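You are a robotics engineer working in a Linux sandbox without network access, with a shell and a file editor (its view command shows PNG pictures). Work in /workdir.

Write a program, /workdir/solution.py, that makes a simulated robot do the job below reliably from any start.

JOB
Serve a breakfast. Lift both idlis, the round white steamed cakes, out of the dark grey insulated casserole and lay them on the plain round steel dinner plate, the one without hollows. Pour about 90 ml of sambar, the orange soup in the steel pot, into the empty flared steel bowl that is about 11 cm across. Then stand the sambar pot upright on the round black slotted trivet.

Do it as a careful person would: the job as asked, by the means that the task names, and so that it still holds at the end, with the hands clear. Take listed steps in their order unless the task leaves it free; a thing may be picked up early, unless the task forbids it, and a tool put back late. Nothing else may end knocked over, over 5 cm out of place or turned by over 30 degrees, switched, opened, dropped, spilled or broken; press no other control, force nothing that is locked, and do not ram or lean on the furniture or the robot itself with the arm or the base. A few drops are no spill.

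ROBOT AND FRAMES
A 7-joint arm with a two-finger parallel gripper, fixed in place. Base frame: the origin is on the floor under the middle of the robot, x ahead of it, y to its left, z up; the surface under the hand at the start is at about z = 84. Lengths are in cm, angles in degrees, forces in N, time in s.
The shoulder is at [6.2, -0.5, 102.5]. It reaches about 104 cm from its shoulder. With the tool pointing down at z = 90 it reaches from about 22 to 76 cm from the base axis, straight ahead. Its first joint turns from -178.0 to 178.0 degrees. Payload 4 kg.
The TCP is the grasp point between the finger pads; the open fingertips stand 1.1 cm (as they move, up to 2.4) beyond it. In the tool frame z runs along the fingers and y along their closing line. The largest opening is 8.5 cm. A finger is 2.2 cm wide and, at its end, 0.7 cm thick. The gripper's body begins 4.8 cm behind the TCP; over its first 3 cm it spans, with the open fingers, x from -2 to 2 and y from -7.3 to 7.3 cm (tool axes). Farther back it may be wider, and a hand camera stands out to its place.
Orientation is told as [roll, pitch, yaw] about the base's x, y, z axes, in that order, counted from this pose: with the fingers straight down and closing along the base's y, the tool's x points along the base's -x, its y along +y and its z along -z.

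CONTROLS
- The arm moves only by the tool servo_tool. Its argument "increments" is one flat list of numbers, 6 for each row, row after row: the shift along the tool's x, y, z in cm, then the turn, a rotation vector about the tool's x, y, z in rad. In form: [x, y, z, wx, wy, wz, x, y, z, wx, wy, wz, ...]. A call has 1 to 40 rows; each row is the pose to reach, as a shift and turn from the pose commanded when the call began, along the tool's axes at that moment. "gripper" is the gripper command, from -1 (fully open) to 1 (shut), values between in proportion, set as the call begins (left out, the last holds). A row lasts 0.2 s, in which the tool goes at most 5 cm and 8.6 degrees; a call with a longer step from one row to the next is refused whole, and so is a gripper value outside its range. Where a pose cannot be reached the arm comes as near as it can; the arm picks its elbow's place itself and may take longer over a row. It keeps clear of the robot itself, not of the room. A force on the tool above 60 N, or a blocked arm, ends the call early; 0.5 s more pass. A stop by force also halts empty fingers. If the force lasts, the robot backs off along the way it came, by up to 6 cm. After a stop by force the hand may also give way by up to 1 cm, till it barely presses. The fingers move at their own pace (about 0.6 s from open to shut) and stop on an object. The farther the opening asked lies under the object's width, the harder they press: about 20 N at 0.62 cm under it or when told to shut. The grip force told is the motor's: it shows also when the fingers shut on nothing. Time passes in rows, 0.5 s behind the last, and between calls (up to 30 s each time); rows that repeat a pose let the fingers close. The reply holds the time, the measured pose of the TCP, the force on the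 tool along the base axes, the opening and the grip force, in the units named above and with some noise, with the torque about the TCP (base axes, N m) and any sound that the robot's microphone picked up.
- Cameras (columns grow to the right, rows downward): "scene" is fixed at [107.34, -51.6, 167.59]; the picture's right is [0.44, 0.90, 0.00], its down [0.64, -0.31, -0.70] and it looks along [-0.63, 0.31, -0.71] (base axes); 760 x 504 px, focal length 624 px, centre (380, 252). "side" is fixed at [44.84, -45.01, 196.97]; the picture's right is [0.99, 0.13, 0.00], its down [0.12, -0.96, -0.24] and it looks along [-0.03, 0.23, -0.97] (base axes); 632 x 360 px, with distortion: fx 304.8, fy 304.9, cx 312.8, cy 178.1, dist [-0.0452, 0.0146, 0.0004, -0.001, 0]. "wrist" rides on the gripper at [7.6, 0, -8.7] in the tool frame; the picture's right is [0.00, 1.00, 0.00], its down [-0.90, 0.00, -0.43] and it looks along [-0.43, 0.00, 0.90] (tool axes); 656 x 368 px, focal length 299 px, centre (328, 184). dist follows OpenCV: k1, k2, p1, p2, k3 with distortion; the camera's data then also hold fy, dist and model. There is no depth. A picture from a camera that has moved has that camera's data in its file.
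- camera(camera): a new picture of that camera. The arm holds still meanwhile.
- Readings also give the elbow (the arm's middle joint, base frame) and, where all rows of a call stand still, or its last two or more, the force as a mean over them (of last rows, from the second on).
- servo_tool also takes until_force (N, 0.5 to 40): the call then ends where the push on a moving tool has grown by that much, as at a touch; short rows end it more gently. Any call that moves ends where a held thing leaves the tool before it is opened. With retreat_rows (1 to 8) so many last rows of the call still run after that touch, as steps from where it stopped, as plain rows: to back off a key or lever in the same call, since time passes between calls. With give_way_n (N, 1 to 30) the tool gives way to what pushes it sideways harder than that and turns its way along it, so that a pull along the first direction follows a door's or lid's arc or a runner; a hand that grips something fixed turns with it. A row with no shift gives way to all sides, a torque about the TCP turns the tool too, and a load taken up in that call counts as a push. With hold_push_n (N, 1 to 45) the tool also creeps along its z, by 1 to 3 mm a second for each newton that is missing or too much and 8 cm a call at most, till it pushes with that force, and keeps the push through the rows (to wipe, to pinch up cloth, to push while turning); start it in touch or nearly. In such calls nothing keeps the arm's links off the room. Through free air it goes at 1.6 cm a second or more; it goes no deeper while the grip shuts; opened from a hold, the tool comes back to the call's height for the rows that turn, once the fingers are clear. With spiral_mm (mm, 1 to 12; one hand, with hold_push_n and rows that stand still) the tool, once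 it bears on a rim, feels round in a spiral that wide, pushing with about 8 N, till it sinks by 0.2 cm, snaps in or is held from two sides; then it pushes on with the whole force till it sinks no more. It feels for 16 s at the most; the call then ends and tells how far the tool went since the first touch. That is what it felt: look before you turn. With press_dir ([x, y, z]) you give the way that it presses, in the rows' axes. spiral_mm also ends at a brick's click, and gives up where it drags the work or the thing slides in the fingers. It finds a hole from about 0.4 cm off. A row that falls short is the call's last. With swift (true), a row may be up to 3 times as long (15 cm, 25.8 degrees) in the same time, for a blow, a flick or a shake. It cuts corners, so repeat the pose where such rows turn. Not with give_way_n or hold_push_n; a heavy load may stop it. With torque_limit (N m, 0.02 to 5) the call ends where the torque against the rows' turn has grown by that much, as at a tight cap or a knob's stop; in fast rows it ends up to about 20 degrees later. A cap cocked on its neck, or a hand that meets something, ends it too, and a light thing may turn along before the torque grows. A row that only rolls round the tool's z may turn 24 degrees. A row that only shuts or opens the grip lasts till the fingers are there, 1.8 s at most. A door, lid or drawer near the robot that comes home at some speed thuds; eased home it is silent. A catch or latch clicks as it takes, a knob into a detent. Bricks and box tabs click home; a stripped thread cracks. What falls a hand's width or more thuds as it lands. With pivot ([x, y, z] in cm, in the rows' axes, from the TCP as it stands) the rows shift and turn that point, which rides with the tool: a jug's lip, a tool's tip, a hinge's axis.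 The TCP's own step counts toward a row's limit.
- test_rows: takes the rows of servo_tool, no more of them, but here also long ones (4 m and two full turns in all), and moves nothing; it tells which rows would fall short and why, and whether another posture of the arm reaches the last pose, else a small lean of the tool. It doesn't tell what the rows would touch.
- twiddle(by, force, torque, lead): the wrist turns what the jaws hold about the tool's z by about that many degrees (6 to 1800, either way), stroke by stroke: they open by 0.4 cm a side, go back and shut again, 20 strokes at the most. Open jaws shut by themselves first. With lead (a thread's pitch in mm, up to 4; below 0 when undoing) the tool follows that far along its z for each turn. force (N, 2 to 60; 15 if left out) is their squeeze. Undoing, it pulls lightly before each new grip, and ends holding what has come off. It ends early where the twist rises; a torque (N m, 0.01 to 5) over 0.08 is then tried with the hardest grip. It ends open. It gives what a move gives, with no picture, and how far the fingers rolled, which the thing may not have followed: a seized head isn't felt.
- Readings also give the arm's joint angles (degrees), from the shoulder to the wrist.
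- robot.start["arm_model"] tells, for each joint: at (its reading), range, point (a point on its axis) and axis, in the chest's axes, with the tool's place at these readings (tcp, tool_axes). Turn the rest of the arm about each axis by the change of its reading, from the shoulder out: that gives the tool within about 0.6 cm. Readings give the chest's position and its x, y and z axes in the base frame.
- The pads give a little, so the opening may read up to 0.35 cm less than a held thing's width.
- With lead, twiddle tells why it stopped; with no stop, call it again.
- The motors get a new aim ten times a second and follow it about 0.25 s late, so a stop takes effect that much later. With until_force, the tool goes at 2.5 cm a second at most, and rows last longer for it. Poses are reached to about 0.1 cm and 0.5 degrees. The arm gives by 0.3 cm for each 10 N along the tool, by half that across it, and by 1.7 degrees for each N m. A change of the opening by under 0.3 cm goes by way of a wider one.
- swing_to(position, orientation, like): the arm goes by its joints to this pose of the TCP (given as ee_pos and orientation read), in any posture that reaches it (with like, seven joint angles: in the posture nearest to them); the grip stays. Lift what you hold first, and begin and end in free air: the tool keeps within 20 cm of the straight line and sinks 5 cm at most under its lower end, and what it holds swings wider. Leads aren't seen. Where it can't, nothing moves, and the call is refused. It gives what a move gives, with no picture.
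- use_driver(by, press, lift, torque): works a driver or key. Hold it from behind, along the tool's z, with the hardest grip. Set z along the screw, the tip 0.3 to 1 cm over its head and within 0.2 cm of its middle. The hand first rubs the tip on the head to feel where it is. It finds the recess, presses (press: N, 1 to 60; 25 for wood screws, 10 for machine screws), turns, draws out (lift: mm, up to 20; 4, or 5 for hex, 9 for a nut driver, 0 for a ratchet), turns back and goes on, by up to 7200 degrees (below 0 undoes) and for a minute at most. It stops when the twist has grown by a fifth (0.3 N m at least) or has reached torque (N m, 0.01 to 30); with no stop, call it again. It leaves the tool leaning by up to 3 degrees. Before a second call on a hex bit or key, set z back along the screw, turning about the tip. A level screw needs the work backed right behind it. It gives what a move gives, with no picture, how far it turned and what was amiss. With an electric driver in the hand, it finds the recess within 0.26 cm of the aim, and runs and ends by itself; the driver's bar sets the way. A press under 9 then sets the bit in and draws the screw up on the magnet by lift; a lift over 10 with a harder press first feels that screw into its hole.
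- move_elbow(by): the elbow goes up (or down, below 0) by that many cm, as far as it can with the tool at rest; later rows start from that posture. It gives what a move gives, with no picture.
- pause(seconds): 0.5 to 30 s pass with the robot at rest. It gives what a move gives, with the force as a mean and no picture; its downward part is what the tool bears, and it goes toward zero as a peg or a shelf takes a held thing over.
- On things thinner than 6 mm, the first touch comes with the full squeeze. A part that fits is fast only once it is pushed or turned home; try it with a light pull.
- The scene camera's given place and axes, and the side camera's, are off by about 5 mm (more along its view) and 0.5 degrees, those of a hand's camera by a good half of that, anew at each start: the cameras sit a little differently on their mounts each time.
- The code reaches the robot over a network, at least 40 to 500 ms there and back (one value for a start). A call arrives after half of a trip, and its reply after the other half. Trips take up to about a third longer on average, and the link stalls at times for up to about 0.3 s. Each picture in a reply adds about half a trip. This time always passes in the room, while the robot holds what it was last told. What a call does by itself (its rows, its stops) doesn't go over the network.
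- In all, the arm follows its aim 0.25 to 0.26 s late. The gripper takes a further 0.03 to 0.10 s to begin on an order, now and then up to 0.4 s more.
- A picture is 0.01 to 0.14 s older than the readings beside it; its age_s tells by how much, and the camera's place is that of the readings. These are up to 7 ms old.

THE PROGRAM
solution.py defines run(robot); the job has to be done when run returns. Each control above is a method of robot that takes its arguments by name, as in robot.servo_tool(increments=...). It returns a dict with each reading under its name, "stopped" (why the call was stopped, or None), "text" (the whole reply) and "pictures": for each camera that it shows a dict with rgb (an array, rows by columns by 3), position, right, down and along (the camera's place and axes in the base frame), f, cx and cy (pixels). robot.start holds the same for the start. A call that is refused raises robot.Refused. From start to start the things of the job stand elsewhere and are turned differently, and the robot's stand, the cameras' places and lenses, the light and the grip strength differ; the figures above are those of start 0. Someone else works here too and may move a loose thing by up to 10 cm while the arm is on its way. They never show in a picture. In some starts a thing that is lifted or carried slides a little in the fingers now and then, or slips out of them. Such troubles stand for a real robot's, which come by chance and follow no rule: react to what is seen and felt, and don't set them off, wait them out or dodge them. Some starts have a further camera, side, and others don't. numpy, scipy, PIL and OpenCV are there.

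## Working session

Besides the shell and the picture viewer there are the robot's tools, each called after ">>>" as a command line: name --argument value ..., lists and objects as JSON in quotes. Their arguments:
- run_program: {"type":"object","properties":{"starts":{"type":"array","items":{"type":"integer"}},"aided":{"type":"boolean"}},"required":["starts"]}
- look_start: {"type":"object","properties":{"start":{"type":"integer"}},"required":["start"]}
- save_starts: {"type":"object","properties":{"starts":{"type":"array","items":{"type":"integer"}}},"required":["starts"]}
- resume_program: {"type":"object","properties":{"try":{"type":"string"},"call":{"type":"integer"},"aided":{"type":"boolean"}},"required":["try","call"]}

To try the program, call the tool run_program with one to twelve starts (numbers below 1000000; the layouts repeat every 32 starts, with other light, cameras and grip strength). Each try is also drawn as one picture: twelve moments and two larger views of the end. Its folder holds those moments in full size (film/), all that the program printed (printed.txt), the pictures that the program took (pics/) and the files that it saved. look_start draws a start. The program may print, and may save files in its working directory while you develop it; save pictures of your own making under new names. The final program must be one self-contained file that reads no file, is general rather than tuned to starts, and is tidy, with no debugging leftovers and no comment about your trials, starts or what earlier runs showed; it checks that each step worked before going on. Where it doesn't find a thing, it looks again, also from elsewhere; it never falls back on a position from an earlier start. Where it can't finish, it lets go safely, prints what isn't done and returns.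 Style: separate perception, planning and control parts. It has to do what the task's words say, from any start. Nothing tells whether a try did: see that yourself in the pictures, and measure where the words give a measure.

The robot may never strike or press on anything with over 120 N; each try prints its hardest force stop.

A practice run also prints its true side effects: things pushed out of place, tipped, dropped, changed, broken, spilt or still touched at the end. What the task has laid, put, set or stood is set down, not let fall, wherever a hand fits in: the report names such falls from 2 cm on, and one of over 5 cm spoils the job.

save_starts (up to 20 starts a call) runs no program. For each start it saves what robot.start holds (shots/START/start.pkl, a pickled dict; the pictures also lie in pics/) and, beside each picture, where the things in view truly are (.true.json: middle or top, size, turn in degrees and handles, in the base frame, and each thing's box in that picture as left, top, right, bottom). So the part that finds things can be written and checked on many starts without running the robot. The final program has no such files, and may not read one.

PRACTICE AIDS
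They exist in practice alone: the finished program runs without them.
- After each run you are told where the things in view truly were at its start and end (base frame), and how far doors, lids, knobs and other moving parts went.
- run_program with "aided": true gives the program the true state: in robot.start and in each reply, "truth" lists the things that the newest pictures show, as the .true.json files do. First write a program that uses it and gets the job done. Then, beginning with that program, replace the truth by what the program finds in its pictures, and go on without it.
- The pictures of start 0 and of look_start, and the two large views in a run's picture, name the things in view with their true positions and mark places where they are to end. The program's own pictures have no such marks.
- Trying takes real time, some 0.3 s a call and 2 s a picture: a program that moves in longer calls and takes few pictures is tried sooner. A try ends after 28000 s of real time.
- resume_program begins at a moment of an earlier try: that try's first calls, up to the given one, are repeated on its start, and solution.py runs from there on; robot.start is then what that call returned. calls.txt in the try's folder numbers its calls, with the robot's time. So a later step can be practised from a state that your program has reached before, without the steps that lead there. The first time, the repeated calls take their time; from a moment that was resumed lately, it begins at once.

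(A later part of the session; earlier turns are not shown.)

```bash
cd /workdir && sed -n 1,420p solution.py
```

```text
"""Serve a breakfast: two idlis onto the plate, 90 ml of sambar into the bowl, the pot onto the trivet.

The file has four parts: perception (pictures in, places out), planning (geometry only),
control (talks to the robot) and the job itself. Units are cm, degrees, N, ml and s.
"""
from contextlib import suppress
from dataclasses import dataclass

import cv2
import numpy as np
from scipy.ndimage import gaussian_filter1d
from scipy.spatial.transform import Rotation

UP = np.array([0.0, 0.0, 1.0])
COUNTER_Z = 84.0
COUNTER_AREA = ((8.0, -85.0), (95.0, 80.0))     # corners of the area that is searched
MOST_SHIFT = 13.0           # how far from its last known place a thing is looked for at first
SERVING_ML = 90.0
SAMBAR_N_PER_ML = 0.01
ML_PER_DEGREE = 24.0        # what the pot gives for each degree of tilt, once it runs
WEIGHING_NOISE = 0.16       # of the mean force over one second


@dataclass(frozen=True)
class Shape:
    """A round thing. Heights count from what it stands on."""
    radius: float
    height: float
    rings: tuple = ()       # its visible edges as (radius, height)
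    floor: float = 0.0      # the height at which things lie in it or on it
    hollow: float = 0.0     # the radius within which the hand may go down to that floor
    flare: float = 0.0      # how much that radius grows with each cm of height


SHAPES = {
    "pot": Shape(9.7, 10.9, ((9.7, 10.85), (8.4, 10.5))),
    "trivet": Shape(9.0, 1.8, ((8.95, 1.8), (8.2, 1.8)), floor=1.8),
    "casserole": Shape(14.4, 11.0, ((14.1, 10.6), (13.1, 9.7)), floor=1.15, hollow=12.4),
    "plate": Shape(12.7, 2.2, ((12.7, 2.2), (12.15, 2.2), (10.9, 0.3)), floor=0.1, hollow=10.6, flare=0.65),
    "mould": Shape(11.1, 4.4, ((11.0, 2.0),)),
    "wide bowl": Shape(8.3, 6.4, ((8.2, 6.3),)),
    "bowl": Shape(5.6, 5.5, ((5.6, 5.5), (4.68, 5.1))),
}
POT, BOWL, PLATE, TRIVET = (SHAPES[kind] for kind in ("pot", "bowl", "plate", "trivet"))
POT_WALL_RADIUS = 8.45
BOWL_INNER_RADIUS = 4.6
BOWL_LEVELS = ((0.0, 275.0), (0.53, 5.0))       # volumes, and the heights at which they wet the wall
IDLI_RADIUS = 3.65
IDLI_THICKNESS = 2.6
IDLI_WEIGHT = 0.4
IDLI_COUNT = 2

SHOULDER = np.array([6.0, 0.0, 102.5])
TOOL_DOWN = np.diag([-1.0, 1.0, -1.0])          # the tool's axes at orientation [0, 0, 0]
CAMERA_PLACE = np.array([7.6, 0.0, -8.7])       # the hand camera in the tool frame
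CAMERA_PITCH = 25.5
MAX_OPENING = 8.5


class Unfinished(Exception):
    """A step can't be done; the message says why."""


class Disturbed(Exception):
    """A thing has slipped or moved, so the step has to begin again."""


def turn(axis, degrees):
    return Rotation.from_rotvec(np.radians(degrees) * np.asarray(axis) / np.linalg.norm(axis)).as_matrix()


def heading(degrees):
    """The level unit vector that points in this direction."""
    return np.array([np.cos(np.radians(degrees)), np.sin(np.radians(degrees)), 0.0])


def bearing(vector):
    return float(np.degrees(np.arctan2(vector[1], vector[0])))


def wrap(degrees):
    return (degrees + 180.0) % 360.0 - 180.0


def above(xy, height):
    """The point at this height over the counter."""
    return np.array([xy[0], xy[1], COUNTER_Z + height])


def gap(a, b):
    """The level distance between two points."""
    return float(np.hypot(a[0] - b[0], a[1] - b[1]))


def circle(radius, z, degrees):
    angle = np.radians(degrees)
    return np.stack([radius * np.cos(angle), radius * np.sin(angle), np.full(len(angle), z)], -1)


@dataclass(frozen=True)
class Pose:
    p: np.ndarray
    R: np.ndarray

    def __matmul__(self, other):
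        return Pose(self.p + self.R @ other.p, self.R @ other.R)

    def inverse(self):
        return Pose(-self.R.T @ self.p, self.R.T)

    def place(self, points):
        return np.asarray(points) @ self.R.T + self.p

    def shifted(self, by):
        return Pose(self.p + by, self.R)

    def distance_to(self, other):
        """In cm, with 2 degrees counting as 1 cm."""
        angle = np.degrees(Rotation.from_matrix(self.R.T @ other.R).magnitude())
        return float(np.hypot(np.linalg.norm(other.p - self.p), angle / 2))

    @property
    def tilt(self):
        """The angle between this frame's z and the vertical."""
        return float(np.degrees(np.arccos(min(1.0, abs(self.R[2, 2])))))


# ----------------------------------------------------------------------------------------------
# Perception
# ----------------------------------------------------------------------------------------------

class Picture:
    """A camera's picture, freed of lens distortion."""

    def __init__(self, data):
        self.eye = np.array(data["position"], float)
        self.focal = data["f"]
        lens = np.array([[data["f"], 0.0, data["cx"] - 0.5],
                         [0.0, data.get("fy", data["f"]), data["cy"] - 0.5], [0.0, 0.0, 1.0]])
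        self.rgb = np.ascontiguousarray(data["rgb"], np.float32)
        if data.get("dist") is not None:
            self.rgb = cv2.undistort(self.rgb, lens, np.array(data["dist"], float))
        self.matrix = lens @ np.array([data["right"], data["down"], data["along"]], float)
        self.typical = np.median(self.rgb[::4, ::4].reshape(-1, 3), axis=0) + 10.0
        logs = cv2.GaussianBlur(np.log(self.rgb + 10.0), (0, 0), 0.8)
        self.brightness = logs.mean(-1)
        self.redness = logs[..., 0] - logs[..., 2]

    def project(self, points):
        """Pixel places (column, row) of points in the base frame."""
        rays = (points - self.eye) @ self.matrix.T
        return rays[..., :2] / np.maximum(rays[..., 2:], 1e-3)

    def shows(self, pixels):
        return ((pixels > 2) & (pixels < np.array(self.rgb.shape[1::-1]) - 3)).all(-1)

    def contrast(self, field, curves, reach):
        """Along closed curves (curve, point, xyz): the field's value `reach` pixels inside less that
        outside, and the length in pixels that each point stands for (0 out of the picture)."""
        pixels = self.project(curves).astype(np.float32)
        along = (np.roll(pixels, -1, 1) - np.roll(pixels, 1, 1)) / 2
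        length = np.linalg.norm(along, axis=-1) + 1e-6
        inward = along[..., ::-1] * np.float32([reach, -reach]) / length[..., None]
        inner, outer = (cv2.remap(field, side, None, cv2.INTER_LINEAR, borderMode=cv2.BORDER_REPLICATE)
                        for side in (pixels + inward, pixels - inward))
        return inner - outer, length * self.shows(pixels)


@dataclass(frozen=True)
class Layer:
    """What a picture shows of one level plane, on a top view's grid."""
    rgb: np.ndarray
    seen: np.ndarray
    slope: np.ndarray       # the gradient of log brightness, as a complex number
    edge: np.ndarray        # its doubled angle, with a length that saturates at 1


class TopView:
    """A picture redrawn from straight above, so that level circles are circles of true size."""

    def __init__(self, picture, low, high):
        self.picture = picture
        self.origin = np.array(low, float)
        distance = np.linalg.norm(above((self.origin + high) / 2, 4.0) - picture.eye)
        self.step = float(np.clip(distance / picture.focal, 0.08, 0.3))
        self.x, self.y = np.meshgrid(np.arange(low[0], high[0], self.step),
                                     np.arange(low[1], high[1], self.step), indexing="ij")
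        self.layers = {}

    def layer(self, height):
        if height not in self.layers:
            rays = self.picture.matrix @ np.column_stack([
                [0.0, self.step, 0.0], [self.step, 0.0, 0.0], above(self.origin, height) - self.picture.eye])
            size, flags = self.x.shape[::-1], cv2.INTER_LINEAR | cv2.WARP_INVERSE_MAP
            rgb = cv2.warpPerspective(self.picture.rgb, rays, size, flags=flags, borderMode=cv2.BORDER_REPLICATE)
            frame = np.pad(np.ones(np.array(self.picture.rgb.shape[:2]) - 6, np.float32), 3)
            rows, columns = np.ogrid[:size[1], :size[0]]
            ahead = rays[2, 0] * columns + rays[2, 1] * rows + rays[2, 2] > 1.0
            seen = cv2.warpPerspective(frame, rays, size, flags=flags) * ahead
            grey = cv2.GaussianBlur(np.log(cv2.cvtColor(rgb, cv2.COLOR_RGB2GRAY) + 20.0), (0, 0), 0.9)
            slope = seen * (cv2.Sobel(grey, cv2.CV_32F, 0, 1) + 1j * cv2.Sobel(grey, cv2.CV_32F, 1, 0)) / 8
            self.layers[height] = Layer(rgb, seen, slope, slope ** 2 / (np.abs(slope) ** 2 + 0.02 ** 2))
        return self.layers[height]

    def match_ring(self, field, radius, harmonic, width=0.0):
        """For each centre, how well the field's directions follow a circle around it (-1 to 1)."""
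        width = max(width, 0.8 * self.step)
        half = int((radius + 3 * width) / self.step)
        offsets = self.step * np.add.outer(np.arange(-half, half + 1), 1j * np.arange(-half, half + 1))
        weight = np.exp(-0.5 * ((np.abs(offsets) - radius) / width) ** 2)
        kernel = weight / weight.sum() * np.exp(1j * harmonic * np.angle(offsets))
        return sum(cv2.filter2D(part(field).astype(np.float32), -1, part(kernel).astype(np.float32),
                                borderType=cv2.BORDER_CONSTANT) for part in (np.real, np.imag))

    def peaks(self, score, least):
        """The local maxima of a score map as (score, xy), best first."""
        span = np.ones((int(2.5 / self.step),) * 2, np.uint8)
        cells = np.argwhere((score >= least) & (score == cv2.dilate(score, span)))
        found = [(float(score[i, j]), np.array([self.x[i, j], self.y[i, j]])) for i, j in cells]
        return sorted(found, key=lambda peak: -peak[0])

    def inside(self, xy, radius, height):
        """The colours, gradients and edges that are seen within a disc."""
        layer = self.layer(height)
        disc = ((self.x - xy[0]) ** 2 + (self.y - xy[1]) ** 2 < radius ** 2) & (layer.seen > 0.99)
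        return layer.rgb[disc] + 10.0, layer.slope[disc], layer.edge[disc]


def looks_like(kind, view, xy, base):
    """Whether what lies within the ring at xy has this kind's colour and texture."""
    radius, height = SHAPES[kind].rings[-1]
    rgb, slope, edge = view.inside(xy, 0.85 * radius, base + height)
    if len(rgb) < 30:
        return False
    typical = view.picture.typical
    orange = np.mean(rgb[:, 0] / rgb[:, 2] > 1.5 * min(typical[0] / typical[2], 1.3))
    busy = np.mean(np.abs(slope) > 0.03)
    if kind == "pot":
        return orange > 0.4
    if kind == "trivet":
        return abs(edge.mean()) > 0.4
    if kind == "plate":
        return orange < 0.2 and busy < 0.2 and rgb.mean() > 1.2 * typical.mean()
    if kind == "mould":
        return orange < 0.2 and busy > 0.22
    return True


def find_in_view(kind, view, others, least, base=0.0):
    """The best (score, xy) for a kind that stands at this height clear of the others, or None."""
    shape = SHAPES[kind]
    score = np.mean([view.match_ring(view.layer(base + height).edge, radius, 2)
                     for radius, height in shape.rings], 0)
    for value, xy in view.peaks(score, least)[:20]:
        apart = all(gap(xy, place) > shape.radius + SHAPES[other].radius - 5.0
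                    for other, place in others.items() if other != kind)
        if apart and looks_like(kind, view, xy, base):
            return value, xy
    return None


def find_near(kind, picture, guess, within, least, base=0.0):
    """The best (score, xy) for a kind close to a guess, or None."""
    reach = within + SHAPES[kind].radius + 1.0
    found = find_in_view(kind, TopView(picture, guess - reach, guess + reach), {}, least, base)
    return found if found and gap(found[1], guess) <= within else None


def trivet_beside_pot(picture, guess):
    """Where the hand camera shows a part of the trivet, on the side that the held pot leaves free; or None."""
    view = TopView(picture, guess - MOST_SHIFT - TRIVET.radius, guess + MOST_SHIFT + TRIVET.radius)
    layer = view.layer(TRIVET.height)
    columns = picture.project(np.dstack([view.x, view.y, np.full_like(view.x, COUNTER_Z + TRIVET.height)]))[..., 0]
    free = layer.seen * (columns > 0.54 * picture.rgb.shape[1])
    score = np.mean([view.match_ring(layer.edge * free, radius, 2) for radius, _ in TRIVET.rings], 0)
    shown = np.maximum(view.match_ring(free, TRIVET.radius - 0.4, 0), 0.33)
    return next((xy for _, xy in view.peaks(score / shown, 0.42) if gap(xy, guess) < MOST_SHIFT), None)


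def survey(pictures, known):
    """The places of the round things that these pictures show, none of them on top of a known one."""
    views = [TopView(picture, *COUNTER_AREA) for picture in pictures]
    things = {}
    for kind, shape in SHAPES.items():
        least = 0.42 if len(shape.rings) > 1 else 0.6
        found = [hit for hit in (find_in_view(kind, view, {**known, **things}, least) for view in views) if hit]
        if found:
            things[kind] = max(found, key=lambda hit: hit[0])[1]
    return things


def climb(score, trials, reaches):
    """The best (score, parameters): each round draws new trials around the best of the last."""
    random = np.random.default_rng(0)
    for reach in reaches:
        values = score(trials, reach)
        best = trials[np.argsort(-values)[:20]]
        trials = np.vstack([best, random.multivariate_normal(best[:6].mean(0), 2 * np.cov(best.T), 300)])
    return float(values.max()), best[0]


def fit_idli(picture, xy, height):
    """The (score, xy) of the oval outline that fits best near xy."""
    unit = circle(1.0, 0.0, np.arange(0, 360, 5))
    cos, sin = unit[:, 0], unit[:, 1]
    pixel = np.linalg.norm(above(xy, height) - picture.eye) / picture.focal

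    def score(trials, reach):
        radii = IDLI_RADIUS + trials[:, 2:] @ np.array([np.ones(len(unit)), cos ** 2 - sin ** 2, 2 * cos * sin])
        curves = radii[..., None] * unit + above(xy, height) + np.pad(trials[:, :2], ((0, 0), (0, 1)))[:, None]
        brighter, length = picture.contrast(picture.brightness, curves, max(reach / pixel, 1.2))
        creamier, _ = picture.contrast(picture.redness, curves, max(reach / pixel, 1.2))
        brighter, creamier = brighter / 0.1 * (length > 0), creamier / 0.04 * (length > 0)
        edge = np.tanh(np.abs(brighter) + np.maximum(creamier, 0.0)).mean(1)
        one_sided = np.maximum(np.tanh(brighter).mean(1), np.tanh(creamier).mean(1))
        return 0.65 * edge + 0.35 * one_sided - 0.3 * (trials[:, 2:] ** 2).sum(1)

    trials = np.random.default_rng(0).normal(0.0, [0.4, 0.4, 0.2, 0.15, 0.15], (600, 5))
    value, best = climb(score, trials, (0.3, 0.25, 0.2, 0.17, 0.17, 0.17))
    return value, xy + best[:2]


def is_another_idli(xy, idlis):
    return all(gap(xy, other) > 1.5 * IDLI_RADIUS for other in idlis)


def find_idlis(picture, centre, within, floor, least=0.72):
    """The places of the idlis that lie within a disc on a floor at this height, the clearest first."""
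    reach, height = within + IDLI_RADIUS + 1.0, floor + IDLI_THICKNESS / 2
    view = TopView(picture, centre - reach, centre + reach)
    layer = view.layer(height)
    outline = view.match_ring(layer.edge, IDLI_RADIUS, 2, 0.2)
    one_sided = np.abs(view.match_ring(layer.slope / (np.abs(layer.slope) + 0.02), IDLI_RADIUS, 1, 0.2))
    rough = [xy for _, xy in view.peaks(outline + 0.5 * one_sided, 0.12) if gap(xy, centre) < within]
    idlis = []
    for value, xy in sorted((fit_idli(picture, xy, height) for xy in rough[:8]), key=lambda fit: -fit[0]):
        if value > least and is_another_idli(xy, idlis):
            idlis.append(xy)
    return idlis


def soup_in_bowl(picture, xy):
    """The volume of soup in the bowl at xy, from how deep under the rim it meets the far wall."""
    rgb = TopView(picture, xy - 4.0, xy + 4.0).inside(xy, 3.5, BOWL.height)[0]
    if len(rgb) == 0 or np.median(rgb[:, 0] / rgb[:, 2]) < 1.5:
        return 0.0
    unit = circle(1.0, 0.0, np.arange(0, 360, 3))

    def edge(field, curves, reach):
        return np.tanh(picture.contrast(field, curves, reach)[0] / 0.4)

    def rim_score(shifts, reach):
        outer, inner = (radius * unit + above(xy, height) + shifts[:, None] for radius, height in BOWL.rings)
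        return (np.abs(edge(picture.brightness, outer, reach)) + edge(picture.redness, inner, reach)).mean(1)

    trials = np.random.default_rng(0).normal(0.0, [0.25, 0.25, 0.5], (500, 3))
    _, shift = climb(rim_score, trials, (3, 2, 1.5, 1, 1, 1, 1))
    volumes = np.arange(5.0, 225.0)
    levels = np.interp(volumes, *BOWL_LEVELS)
    curves = BOWL_INNER_RADIUS * unit + above(xy, 0.0) + shift + levels[:, None, None] * UP
    far = unit @ heading(bearing(above(xy, 0.0) - picture.eye)) > 0.3
    return float(volumes[np.argmax(edge(picture.brightness, curves, 1.0)[:, far].mean(1))])


def slipped_by(slips):
    """The pot's shifts and turns for rows of (slide down, shift, swing, sag, twist) about the pinch."""
    pinch = np.array([-POT_WALL_RADIUS, 0.0, POT.height - 3.0])
    turns = Rotation.from_rotvec(np.radians(slips[:, 2:])).as_matrix()
    return pinch - turns @ pinch + np.outer(slips[:, 1], [1.0, 0.0, 0.0]) - np.outer(slips[:, 0], UP), turns


def fit_held_pot(picture, expected, offset, last_slide):
    """The (score, slip) that lays the pot's flange best on the hand camera's picture.

    The slip counts from the expected pose, less the camera's own offset; a long way from the last slide has to
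    show clearly."""
    def flange(slips, reach):
        shifts, turns = slipped_by(slips + offset)
        total = 0.0
        for ring, inner in zip(POT.rings, (False, True)):
            curves = expected.place(circle(*ring, np.arange(0, 360, 3)) @ turns.transpose(0, 2, 1) + shifts[:, None])
            step, length = picture.contrast(picture.redness if inner else picture.brightness, curves, reach)
            edge = np.tanh(step / 0.3) if inner else 0.6 * np.tanh(np.abs(step) / 0.15)
            total = total + ((edge - 0.2) * np.minimum(length, 20.0)).sum(1)
        return total

    def likely(slides_down):
        """The mean and the spread of the other four numbers: a pot that slides far also sags."""
        sag = np.interp(slides_down, [0.0, 1.5, 4.0], [0.0, 2.0, 12.0])[:, None]
        return sag * [0.0, 0.0, 1.0, 0.0], [0.25, 2.0, 1.5, 3.0] + sag * [0.04, 0.5, 0.7, 0.3]

    def score(slips, reach):
        mean, spread = likely(slips[:, 0])
        return flange(slips, reach) - 3.0 * (((slips[:, 1:] - mean) / spread) ** 2).sum(1)

    random, fits = np.random.default_rng(0), []
    for slide in (max(last_slide, 0.0), last_slide + 0.8, 2.5, 4.5):
        down = random.normal(slide, 0.3 + 0.15 * slide, 800)
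        trials = np.column_stack([down, random.normal(*likely(down))])
        fits.append(climb(score, trials, (12, 9, 7, 5, 4, 3, 2.5, 2, 2, 2, 2)))
    return max(fits, key=lambda fit: fit[0] - 15.0 * abs(fit[1][0] - last_slide))


class PourGauge:
    """How much soup has left the pot, as a belief over amounts that tipping and weighing refine.

    An amount below zero tells how far the soup still is from the lip."""

    AMOUNTS = np.arange(-600.0, 400.0)

    def __init__(self):
        self.belief = (self.AMOUNTS < 0.0).astype(float)

    def tipped(self, degrees):
        gain = ML_PER_DEGREE * degrees
        self.belief = gaussian_filter1d(np.interp(self.AMOUNTS - gain, self.AMOUNTS, self.belief), 1.5 + 0.3 * gain)

    def weighed(self, loss, seconds):
        misfit = (np.maximum(self.AMOUNTS, 0.0) * SAMBAR_N_PER_ML - loss) / WEIGHING_NOISE
        self.belief = (self.belief / self.belief.sum() + 1e-6) * np.exp(-0.5 * seconds * misfit ** 2) + 1e-30
```

>>> run_program --starts '[32402,32435,32468,32501,32536,32571]' --aided false

```text
start 32402: the program ran to its end; ended at 579 s after 174 calls; force stops 0; side effects: none; picture: runs/029_start32402/film.png
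truly, at the start (base frame, cm): idli middle [65.9, -24.6, 86.5]; steel plate top [38.0, -44.0, 84.1], turned -90.0 degrees; idli middle [65.7, -33.5, 86.5]; sambar pot middle [32.7, 11.2, 89.4], turned -58.0 degrees; flared coffee bowl middle [48.5, 37.8, 86.7], turned -87.0 degrees; trivet top [36.0, -19.0, 85.8], turned -90.0 degrees; trivet middle [36.0, -19.0, 84.9], turned -90.0 degrees; steel plate middle [38.0, -44.0, 85.1], turned -90.0 degrees
truly, at the end (base frame, cm): idli middle [40.2, -47.4, 85.6]; steel plate top [38.0, -44.0, 84.1], turned -90.0 degrees; idli middle [35.6, -40.7, 85.6]; sambar pot middle [36.4, -19.4, 91.2], turned -114.0 degrees; flared coffee bowl middle [48.5, 37.8, 86.7], turned -87.0 degrees; trivet top [36.0, -19.0, 85.8], turned -90.0 degrees; trivet middle [36.0, -19.0, 84.9], turned -90.0 degrees; steel plate middle [38.0, -44.0, 85.1], turned -90.0 degrees; insulated casserole middle [65.7, -29.1, 89.5], turned -90.0 degrees
The bowl holds 95 ml by weight, 93 ml by its level.
The breakfast is served.

start 32435: the program ran to its end; ended at 605 s after 165 calls; force stops 0; side effects: none; picture: runs/029_start32435/film.png
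truly, at the start (base frame, cm): idli middle [70.9, -19.6, 86.5]; steel plate top [43.0, -39.0, 84.1], turned -90.0 degrees; idli middle [70.7, -28.5, 86.5]; sambar pot middle [39.2, 21.2, 89.4], turned 116.0 degrees; flared coffee bowl middle [63.5, 27.2, 86.7], turned 162.0 degrees; trivet top [44.1, -4.9, 85.8], turned -97.0 degrees; trivet middle [44.1, -4.9, 84.9], turned -97.0 degrees
truly, at the end (base frame, cm): idli middle [45.9, -42.1, 85.6]; steel plate top [43.0, -39.0, 84.1], turned -90.0 degrees; idli middle [40.2, -35.9, 85.6]; sambar pot middle [44.1, -4.7, 91.2], turned 88.0 degrees; flared coffee bowl middle [63.5, 27.2, 86.7], turned 162.0 degrees; trivet top [44.1, -4.9, 85.8], turned -97.0 degrees; trivet middle [44.1, -4.9, 84.9], turned -97.0 degrees; insulated casserole middle [70.7, -24.1, 89.5], turned -90.0 degrees
The bowl holds 87 ml by weight, 91 ml by its level.
The breakfast is served.

start 32468: the program ran to its end; ended at 579 s after 169 calls; force stops 0; side effects: none; picture: runs/029_start32468/film.png
truly, at the start (base frame, cm): idli middle [60.9, -24.6, 86.5]; steel plate top [29.8, -43.2, 84.1], turned 87.0 degrees; idli middle [60.7, -33.5, 86.5]; sambar pot middle [32.0, 4.1, 89.4], turned -89.0 degrees; flared coffee bowl middle [23.2, 22.7, 86.7], turned 2.0 degrees; trivet top [27.8, -17.4, 85.8], turned -88.0 degrees; trivet middle [27.8, -17.4, 84.9], turned -88.0 degrees; steel plate middle [29.8, -43.2, 85.1], turned 87.0 degrees
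truly, at the end (base frame, cm): idli middle [32.1, -46.8, 85.6]; steel plate top [29.8, -43.2, 84.1], turned 87.0 degrees; idli middle [27.8, -39.8, 85.6]; sambar pot middle [27.9, -17.7, 91.2], turned -140.0 degrees; flared coffee bowl middle [23.2, 22.7, 86.7], turned 2.0 degrees; trivet top [27.8, -17.4, 85.8], turned -88.0 degrees; trivet middle [27.8, -17.4, 84.9], turned -88.0 degrees; steel plate middle [29.8, -43.2, 85.1], turned 87.0 degrees; insulated casserole middle [60.7, -29.1, 89.5], turned -90.0 degrees
truly, parts that move: top drawer slides from 0 (shut) to 465 (open) mm: 0 at the start, 0 to 0 on the way, 0 at the end
The bowl holds 89 ml by weight, 93 ml by its level.
The breakfast is served.

start 32501: the program ran to its end; ended at 671 s after 190 calls; force stops 0; side effects: none; picture: runs/029_start32501/film.png
truly, at the start (base frame, cm): idli middle [60.9, -24.6, 86.5]; steel plate top [28.7, -54.4, 84.1], turned -177.0 degrees; idli middle [60.7, -33.5, 86.5]; sambar pot middle [39.5, 3.9, 89.4], turned -158.0 degrees; flared coffee bowl middle [47.7, 35.4, 86.7], turned 3.0 degrees; trivet top [30.8, -28.6, 85.8], turned -8.0 degrees; trivet middle [30.8, -28.6, 84.9], turned -8.0 degrees; small idli plate middle [64.6, -2.1, 86.2], turned -90.0 degrees; insulated casserole middle [60.7, -29.1, 89.5], turned -90.0 degrees
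truly, at the end (base frame, cm): idli middle [30.6, -58.2, 85.6]; steel plate top [28.7, -54.4, 84.1], turned -177.0 degrees; idli middle [27.1, -50.8, 85.6]; sambar pot middle [31.4, -29.0, 91.2], turned 144.0 degrees; flared coffee bowl middle [47.7, 35.4, 86.7], turned 3.0 degrees; trivet top [30.8, -28.6, 85.8], turned -8.0 degrees; trivet middle [30.8, -28.6, 84.9], turned -8.0 degrees; insulated casserole middle [60.7, -29.1, 89.5], turned -90.0 degrees; steel plate middle [28.7, -54.4, 85.1], turned -177.0 degrees
Going on after a disturbance: the pot slid in the fingers.
The bowl holds 88 ml by weight, 94 ml by its level.
The breakfast is served.

start 32536: the program ran to its end; ended at 600 s after 187 calls; force stops 0; side effects: none; picture: runs/029_start32536/film.png
truly, at the start (base frame, cm): idli middle [65.9, -19.6, 86.5]; steel plate top [35.1, -38.2, 84.1], turned 86.0 degrees; idli middle [65.7, -28.5, 86.5]; sambar pot middle [35.4, 12.4, 89.4], turned 81.0 degrees; flared coffee bowl middle [32.3, 42.2, 86.7], turned 134.0 degrees; trivet top [35.7, -12.0, 85.8], turned 6.0 degrees; steel plate middle [35.1, -38.2, 85.1], turned 86.0 degrees; trivet middle [35.7, -12.0, 84.9], turned 6.0 degrees
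truly, at the end (base frame, cm): idli middle [37.6, -41.5, 85.6]; steel plate top [35.1, -38.2, 84.1], turned 86.0 degrees; idli middle [32.7, -35.1, 85.6]; sambar pot middle [35.9, -12.3, 91.2], turned 32.0 degrees; flared coffee bowl middle [32.3, 42.2, 86.7], turned 134.0 degrees; trivet top [35.7, -12.0, 85.8], turned 6.0 degrees; trivet middle [35.7, -12.0, 84.9], turned 6.0 degrees; steel plate middle [35.1, -38.2, 85.1], turned 86.0 degrees; insulated casserole middle [65.7, -24.1, 89.5], turned -90.0 degrees
Going on after a disturbance: the pot slid in the fingers.
The bowl holds 88 ml by weight, 90 ml by its level.
The breakfast is served.

start 32571: the program ran to its end; ended at 555 s after 167 calls; force stops 0; side effects: none; picture: runs/029_start32571/film.png
truly, at the start (base frame, cm): idli middle [60.9, -24.6, 86.5]; steel plate top [30.8, -47.4, 84.1], turned -89.0 degrees; idli middle [60.7, -33.5, 86.5]; sambar pot middle [35.8, 3.1, 89.4], turned 34.0 degrees; flared coffee bowl middle [26.3, 41.7, 86.7], turned 58.0 degrees; trivet top [35.8, -21.6, 85.8], turned 178.0 degrees
truly, at the end (base frame, cm): idli middle [33.1, -50.8, 85.6]; steel plate top [30.8, -47.4, 84.1], turned -89.0 degrees; idli middle [28.6, -43.7, 85.6]; sambar pot middle [35.8, -21.8, 91.2], turned -12.0 degrees; flared coffee bowl middle [26.3, 41.7, 86.7], turned 58.0 degrees; trivet top [35.8, -21.6, 85.8], turned 178.0 degrees; trivet middle [35.8, -21.6, 84.9], turned 178.0 degrees; insulated casserole middle [60.7, -29.1, 89.5], turned -90.0 degrees; steel plate middle [30.8, -47.4, 85.1], turned -89.0 degrees
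truly, parts that move: top drawer slides from 0 (shut) to 465 (open) mm: 0 at the start, 0 to 0 on the way, 0 at the end
The bowl holds 88 ml by weight, 97 ml by its level.
The breakfast is served.
```

```bash
cd /workdir && sed -n 420,830p solution.py
```

```text
        self.belief = (self.belief / self.belief.sum() + 1e-6) * np.exp(-0.5 * seconds * misfit ** 2) + 1e-30

    @property
    def poured(self):
        return float(np.average(np.maximum(self.AMOUNTS, 0.0), weights=self.belief))


# ----------------------------------------------------------------------------------------------
# Planning
# ----------------------------------------------------------------------------------------------

WRIST_BEHIND_TCP = 31.0
WRIST_RANGE = (33.0, 72.3)      # comfortable distances of the wrist from the shoulder
ROW_TIME = 0.2
TRAVEL_HEIGHT = 16.0            # a TCP height at which the hand and an idli clear all vessels
IDLI_GRIP_HEIGHT = 2.3          # the TCP over the floor that the idli lies on
SLANTED_VIEWS = ((0.0, -5.0), (-70.0, 0.0), (0.0, 38.0), (70.0, 0.0))       # the hand's spin and pitch
POT_GRIP_DEPTH = 4.1
POT_GRIP_LEAN = 11.0            # the pads take the wall at this angle, so that the pot hangs level
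POT_CLEARANCE = 2.5
LIP_BEFORE_CENTRE = ((0.0, 35.0), (6.2, 2.0))       # tilts, and how far the lip stays from the bowl's centre

OPEN_HAND = np.array([(x, side * y, z) for side in (-1, 1) for x, y, z in (
    (-1.1, 4.3, 1.1), (1.1, 4.3, 1.1), (-1.1, 5.6, 0.5), (1.1, 5.6, 0.5), (-2.0, 7.3, -3.0), (2.0, 7.3, -3.0),
    (-2.0, 7.3, -7.0), (2.0, 7.3, -7.0), (10.5, 2.5, -7.0), (8.0, 2.5, -6.5), (-6.0, 2.5, -8.0))])
CLOSING_TIPS = np.array([(x, side * y, z) for side in (-1, 1) for x in (-1.1, 1.1)
                         for y, z in ((2.6, 2.1), (3.3, 2.1), (4.2, 1.7))])
POT_HULL = np.vstack([np.zeros((1, 3))] + [circle(radius, z, np.arange(0, 360, 10)) for radius, z in (
    (POT_WALL_RADIUS, 0.0), (POT_WALL_RADIUS, 3.5), (POT_WALL_RADIUS, 7.0), (POT.radius, POT.height))])


def azimuth(point):
    return bearing(point[:2] - SHOULDER[:2])


def hand_pose(point, spin=0.0, pitch=0.0):
    """Fingers down. With no spin the camera is on the outer side; pitch tips the fingers toward it."""
    return Pose(point, turn(UP, azimuth(point) + 180.0 + spin) @ TOOL_DOWN @ turn([0, 1, 0], pitch))


def in_reach(pose):
    return WRIST_RANGE[0] <= np.linalg.norm(pose.place([0.0, 0.0, -WRIST_BEHIND_TCP]) - SHOULDER) <= WRIST_RANGE[1]


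def leaned(pose, degrees):
    """The pose with the fingers tipped away from the robot."""
    return Pose(pose.p, turn(heading(azimuth(pose.p) + 90.0), -degrees) @ pose.R)


def stretched(pose):
    """The pose with the fingers leaned outward as far as it takes to reach it."""
    return next(filter(in_reach, (leaned(pose, degrees) for degrees in range(30))), pose)


def coordinates(pose):
    """Radius, azimuth, height, spin and lean vector: straight lines in these keep the joints in range."""
    _, _, z, w = Rotation.from_matrix(pose.R @ TOOL_DOWN).as_quat()
    yaw = 2 * np.degrees(np.arctan2(z, w))
    lean = Rotation.from_matrix(TOOL_DOWN @ turn(UP, -yaw) @ pose.R).as_rotvec()
    return np.array([gap(pose.p, SHOULDER), azimuth(pose.p), pose.p[2],
                     wrap(yaw - azimuth(pose.p) - 180.0), *np.degrees(lean)])


def from_coordinates(values):
    radius, angle, z, spin = values[:4]
    point = SHOULDER + radius * heading(angle) + (z - SHOULDER[2]) * UP
    return Pose(point, hand_pose(point, spin).R @ Rotation.from_rotvec(np.radians(values[4:])).as_matrix())


def path(start, end, speed):
    """Rows from one pose to another, eased in and out; speed is in cm/s, with 2 degrees counting as 1 cm."""
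    first = coordinates(start)
    change = coordinates(end) - first
    shift = np.linalg.norm([change[0], change[2], np.radians(change[1]) * (first[0] + max(change[0], 0.0))])
    angle = np.hypot(change[1] + change[3], np.linalg.norm(change[4:]))
    count = max(int(np.ceil(max(shift, angle / 2) / speed / ROW_TIME)), 3)
    shares = np.arange(1, count + 1) / count
    return [from_coordinates(first + change * share ** 2 * (3 - 2 * share)) for share in shares]


def viewpoint(target, distance, spin=0.0, pitch=22.0):
    """A tool pose from which the hand camera looks at the target, leaned as far as the arm needs."""
    sight = np.array([-np.sin(np.radians(CAMERA_PITCH)), 0.0, np.cos(np.radians(CAMERA_PITCH))])
    for lean in (0.0, -7.0, 8.0, -14.0, 16.0, -22.0, 24.0):
        axes = leaned(hand_pose(target, spin, pitch), lean).R
        pose = Pose(target - axes @ (CAMERA_PLACE + distance * sight), axes)
        if in_reach(pose) and gap(pose.place([0.0, 0.0, -WRIST_BEHIND_TCP]), SHOULDER) > 18.0:
            break
    return Pose(np.array([*pose.p[:2], max(pose.p[2], COUNTER_Z + TRAVEL_HEIGHT)]), pose.R)


def clearance(points, obstacles):
    """The least distance of the points from upright cylinders or rings, given as (xy, shape)."""
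    least = np.inf
    for xy, shape in obstacles:
        radii, heights = np.linalg.norm(points[:, :2] - xy, axis=1), points[:, 2] - COUNTER_Z
        beside = np.maximum(radii - shape.radius, shape.hollow + shape.flare * heights - radii)
        least = min(least, np.maximum(beside, heights - shape.height).min())
    return least


def floor_at(xy, places):
    """The height of what a thing at xy lies on."""
    return max([SHAPES[kind].floor for kind, place in places.items() if gap(xy, place) < SHAPES[kind].radius],
               default=0.0)


def raised(pose, height):
    """The tool pose straight over this one with the TCP at that height."""
    return stretched(Pose(above(pose.p, height), pose.R))


def drawn_back(pose):
    """The tool pose drawn back along the fingers, till they are clear of the pot."""
    return pose.shifted(-10.0 * pose.R[:, 2])


def idli_hand_pose(xy, places, other_idlis):
    """The pose in which the open hand stands around an idli at xy with the most room, or None."""
    floor = floor_at(xy, places)
    obstacles = [(place, SHAPES[kind]) for kind, place in places.items() if kind != "trivet"]
    obstacles += [(place, Shape(IDLI_RADIUS + 0.1, floor + IDLI_THICKNESS)) for place in other_idlis]
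    options = []
    for spin in range(-130, 131, 10):
        for pitch in (0, 3, 6, 9, 12, 16, 20, -5, -10, -15):
            pose = hand_pose(above(xy, floor + IDLI_GRIP_HEIGHT), spin, pitch)
            if in_reach(pose):
                way = (pose, raised(pose, floor + 6.0), raised(pose, floor + 10.0))
                swept = np.vstack([step.place(OPEN_HAND) for step in way] + [pose.place(CLOSING_TIPS)])
                room = clearance(swept, obstacles)
                options.append((min(room, 1.2) - 0.03 * abs(pitch) - 0.002 * abs(spin), room, pose))
    _, room, pose = max(options, key=lambda option: option[0], default=(0, -np.inf, None))
    return pose if room > -0.3 else None


def spot_on_plate(plate, taken):
    """Where the next idli goes: beside the plate's centre, opposite to one that lies there."""
    if not taken:
        return plate + 4.3 * heading(azimuth(plate))[:2]
    out = np.clip(2 * IDLI_RADIUS + 1.0 - gap(plate, taken[-1]), 4.0, PLATE.hollow - IDLI_RADIUS - 0.3)
    return plate + out * heading(bearing(plate - taken[-1]))[:2]


def standing_pot(xy, facing, base):
    """A pot's pose: its origin is the middle of its underside, its x runs from the hand to the lip."""
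    return Pose(above(xy, base), turn(UP, facing))


def pot_grip():
    """The pot's pose in the tool frame, with its wall deep between the pads."""
    axes = turn([0, 1, 0], -POT_GRIP_LEAN) @ turn(UP, 90.0) @ TOOL_DOWN
    return Pose(np.array([-8.9, 0.0, POT.height - 0.3]) + POT_GRIP_DEPTH * axes[:, 2], axes).inverse()


def standing_facing(xy, base, places, liked):
    """The facing, near the one liked, at which the hand has room at a pot that stands at xy, or None."""
    obstacles = [(place, SHAPES[kind]) for kind, place in places.items() if kind not in ("pot", "trivet", "plate")]
    options = []
    for facing in azimuth(xy) + np.arange(10.0, 171.0, 10.0):
        hand = standing_pot(xy, facing, base) @ pot_grip().inverse()
        if in_reach(hand) and in_reach(drawn_back(hand)):
            room = clearance(hand.place(OPEN_HAND), obstacles)
            options.append((min(room, 1.5) - 0.005 * abs(wrap(facing - liked)), facing))
    return max(options, default=(0, None))[1]


def hovering(pot, places):
    """The pot's pose moved up or down, till it just clears the counter and the things under it."""
    points = pot.place(POT_HULL)
    ground = np.zeros(len(points))
    for kind, xy in places.items():
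        if kind != "pot":
            over = np.linalg.norm(points[:, :2] - xy, axis=1) < SHAPES[kind].radius + 1.2
            ground[over] = np.maximum(ground[over], SHAPES[kind].height)
    return pot.shifted(np.max(COUNTER_Z + ground + POT_CLEARANCE - points[:, 2]) * UP)


def carrying_leg(pot, xy, facing, places, length=12.0):
    """The pot's poses for the next stretch of the way to xy, and whether that stretch is the last."""
    here = bearing(pot.R[:, 0])
    swing = wrap(facing - azimuth(xy) - 90.0) - wrap(here - azimuth(pot.p) - 90.0) + azimuth(xy) - azimuth(pot.p)
    share = 1.0 / max(np.ceil(gap(pot.p, xy) / length), np.ceil(abs(swing) / 35.0), 1.0)
    steps = [standing_pot(pot.p[:2] + (xy - pot.p[:2]) * t, here + swing * t, 0.0) for t in np.linspace(0, share, 9)]
    lift = max(hovering(step, places).p[2] for step in steps) - COUNTER_Z
    poses = [steps[-1].shifted(lift * UP)]
    if pot.p[2] < COUNTER_Z + lift - 0.5:
        poses.insert(0, steps[0].shifted(lift * UP))
    return poses, share == 1.0


def free_spot(xy, toward, places):
    """The first place on the way from xy toward a known free one at which the pot can stand."""
    for share in np.linspace(0.0, 1.0, 30):
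        spot = xy + (toward - xy) * share
        if all(gap(spot, place) > SHAPES[kind].radius + POT.radius for kind, place in places.items() if kind != "pot"):
            break
    return spot


def pouring_pose(places, facing, tilt):
    """The pot's pose at this tilt: low over the counter, its wall clear of the bowl, its lip over it."""
    lip = np.array([POT.radius, 0.0, POT.height])
    axes = turn(UP, facing) @ turn([0, 1, 0], tilt)
    aim = above(places["bowl"], 0.0) - np.interp(tilt, *LIP_BEFORE_CENTRE) * heading(facing)
    pot = hovering(Pose(aim - axes @ lip, axes), {kind: xy for kind, xy in places.items() if kind != "bowl"})
    return pot.shifted(max(COUNTER_Z + BOWL.height + 2.3 - pot.place(lip)[2], 0.0) * UP)


def pouring_facings(places):
    """The directions in which the arm may pour, the best first: low, near the pot and across the arm."""
    options = []
    for offset in range(50, 141, 5):
        facing = azimuth(places["bowl"]) + offset
        pots = [pouring_pose(places, facing, tilt) for tilt in (0, 20, 40, 58)]
        if all(in_reach(pot @ pot_grip().inverse()) for pot in pots):
            lifts = [pot.place(POT_HULL)[:, 2].min() - COUNTER_Z - POT_CLEARANCE for pot in pots]
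            options.append((lifts[0] + 3 * lifts[-1] + 0.1 * gap(pots[0].p, places["pot"])
                            + 0.05 * abs(offset - 85), facing))
    return [facing for _, facing in sorted(options)]


# ----------------------------------------------------------------------------------------------
# Control
# ----------------------------------------------------------------------------------------------

FREE_SPEED = 13.0
CARRY_SPEED = 6.0
TOUCH_FORCE = 6.0


class Arm:
    """Moves, grips and senses; pose, width and reply always hold the newest readings."""

    RETRIES = 2         # a call may be broken off

    def __init__(self, robot):
        self.robot = robot
        self.read(robot.start)

    def read(self, reply):
        self.reply, self.width = reply, reply["gripper_width"]
        axes = Rotation.from_euler("xyz", reply["orientation"], degrees=True).as_matrix() @ TOOL_DOWN
        self.pose = Pose(np.array(reply["ee_pos"], float), axes)

    def ask(self, control, **arguments):
        """Makes a call that can be repeated as it is."""
        for _ in range(self.RETRIES):
            with suppress(self.robot.Refused):
                return control(**arguments)
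        return control(**arguments)

    def increments(self, poses):
        steps = [self.pose.inverse() @ pose for pose in poses]
        return [float(value) for step in steps for value in (*step.p, *Rotation.from_matrix(step.R).as_rotvec())]

    def follow(self, poses, **options):
        """Runs through the poses; false if it was stopped or fell short."""
        refusals = 0
        while poses:
            part, poses = poses[:37], poses[37:]
            try:
                self.read(self.robot.servo_tool(increments=self.increments(part + part[-1:] * 3), **options))
            except self.robot.Refused:
                refusals += 1
                if refusals > self.RETRIES:
                    raise
                self.weigh(0.5)
                poses = part[int(np.argmin([self.pose.distance_to(pose) for pose in part])):] + poses
                continue
            if self.reply["stopped"] or np.linalg.norm(self.pose.p - part[-1].p) > 1.5:
                return False
        return True

    def move(self, *goals, speed=FREE_SPEED, **options):
        starts = (self.pose,) + goals[:-1]
        return self.follow([row for start, goal in zip(starts, goals) for row in path(start, goal, speed)], **options)

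    def feel(self, goal, speed=2.0):
        """Moves gently; false if it touched something on the way."""
        return self.move(goal, speed=speed, until_force=TOUCH_FORCE)

    def rise(self, height=TRAVEL_HEIGHT, speed=FREE_SPEED):
        return self.pose.p[2] > COUNTER_Z + height - 0.5 or self.move(raised(self.pose, height), speed=speed)

    def travel(self, goal):
        """Takes the empty hand over the vessels to a pose; by the joints, if rows don't get it there."""
        if not (self.rise() and self.move(goal)):
            self.swing(goal)

    def swing(self, goal):
        """Goes to a pose in the posture with the elbow up, which leaves the most room in all joints."""
        self.rise(2 * TRAVEL_HEIGHT)
        if self.pose.p[2] < COUNTER_Z + TRAVEL_HEIGHT - 1.0:
            raise Unfinished("the hand can't get clear of the vessels")
        high = raised(goal, max(goal.p[2] - COUNTER_Z, 1.5 * TRAVEL_HEIGHT))
        orientation = Rotation.from_matrix(high.R @ TOOL_DOWN).as_euler("xyz", degrees=True)
        self.read(self.ask(self.robot.swing_to, position=high.p.tolist(), orientation=orientation.tolist(),
                           like=[azimuth(high.p), 20.0, 0.0, 80.0, 0.0, 80.0, 0.0]))
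        if self.pose.distance_to(goal) > 1.0:
            self.move(goal)

    def reaches(self, poses):
        return not self.ask(self.robot.test_rows, increments=self.increments(poses)).get("would fall short")

    def grip(self, opening):
        self.read(self.ask(self.robot.servo_tool, increments=[0.0] * 18, gripper=1.0 - 2.0 * opening / MAX_OPENING))

    def weigh(self, seconds):
        """The mean load on the hand."""
        parts, loads = int(np.ceil(seconds / 10.0)), []
        for _ in range(parts):
            self.read(self.ask(self.robot.pause, seconds=seconds / parts))
            loads.append(-self.reply["mean force"][2])
        return float(np.mean(loads))

    def picture(self, camera="wrist"):
        return Picture(self.ask(self.robot.camera, camera=camera)["pictures"][camera])


class Counter:
    """Keeps track of where the things on the counter are."""

    def __init__(self, arm):
        self.arm = arm
        self.overviews = {camera: Picture(data) for camera, data in arm.robot.start["pictures"].items()
                          if camera != "wrist"}
        self.places = survey(self.overviews.values(), {})

    def overlook(self, xy):
        """Looks down on the surroundings of xy from high up, and notes what stands there."""
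        self.arm.travel(viewpoint(above(xy, 0.0), 52.0))
        picture = self.arm.picture()
        self.places.update(survey([picture], self.places))
        return picture

    def search(self, kind):
        """Looks for a thing all over the counter, with the hand camera and the fixed ones."""
        self.places.pop(kind, None)
        for angle in (0.0, 45.0, -45.0, 70.0, -70.0):
            self.overlook(SHOULDER[:2] + 48.0 * heading(angle)[:2])
            if kind not in self.places:
                pictures = [self.arm.picture(camera) for camera in self.overviews]
                self.places.update({**survey(pictures, self.places), **self.places})
            if kind in self.places:
                return
        raise Unfinished(f"the {kind} is nowhere to be seen")

    def place_of(self, kind):
        if kind not in self.places:
            self.search(kind)
        return self.places[kind]

    def spot(self, kind, picture, least=0.4):
        """Notes where a close picture shows the thing, and tells how far off that is; inf if it doesn't show it."""
        guess = self.places[kind]
        bases = np.arange(-1.3, 0.8 + (TRIVET.height if kind == "pot" else 0.0), 0.5)    # the camera may sit off
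        hits = [hit for hit in (find_near(kind, picture, guess, MOST_SHIFT, least, base) for base in bases) if hit]
        if not hits:
            return np.inf
        self.places[kind] = max(hits, key=lambda hit: hit[0])[1]
        return gap(self.places[kind], guess)

    def look_at(self, kind):
        """Finds the thing anew from close above, and returns that picture."""
        shape, misses = SHAPES[kind], 0
        for _ in range(7):
            if misses == 3:
                self.search(kind)
                misses = 0
            distance = max(2.6 * shape.radius, 22.0) + 7.0 * misses
            self.arm.travel(viewpoint(above(self.place_of(kind), shape.height), distance, (0, 30, -30)[misses]))
            picture = self.arm.picture()
            off = self.spot(kind, picture)
            if off < 3.0:
                return picture
            misses += off == np.inf
        raise Unfinished(f"the {kind} can't be seen from close by")

    def soup_served(self):
        """Finds the bowl anew and reads the soup's level in it from several sides."""
        volumes = [soup_in_bowl(self.look_at("bowl"), self.places["bowl"])]
        if volumes[0] > 0.0:
            for view in SLANTED_VIEWS[:3]:
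                self.arm.travel(viewpoint(above(self.places["bowl"], BOWL.height), 22.0, *view))
                volumes.append(soup_in_bowl(self.arm.picture(), self.places["bowl"]))
        return float(np.median(volumes[-3:]))

    def has_moved(self, kind):
        """Whether the cameras show, with the arm at rest, that the thing has left its place; false if it is hidden."""
        place, moved = self.places[kind], False
        for camera, earlier in list(self.overviews.items()):
            picture, before = self.arm.picture(camera), find_near(kind, earlier, place, 3.0, 0.35)
            if find_near(kind, picture, before[1] if before else place, 1.8, 0.35):
                self.places[kind] = place
                return False
            hit = find_near(kind, picture, place, MOST_SHIFT, 0.45)
            if hit:
                self.overviews[camera], self.places[kind], moved = picture, hit[1], True
        if kind == "trivet" and not moved:
            seen = trivet_beside_pot(self.arm.picture(), place)
            if seen is not None and gap(seen, place) > 2.5:
                self.places[kind], moved = seen, True
        return moved


class IdliServer:
    """Takes the idlis from the casserole to the plate."""

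    OPENING = 5.0       # squeezes an idli enough to hold it, and leaves it whole
    WITHIN = 10.0       # how far from the centre of the plate or the casserole an idli can lie
```

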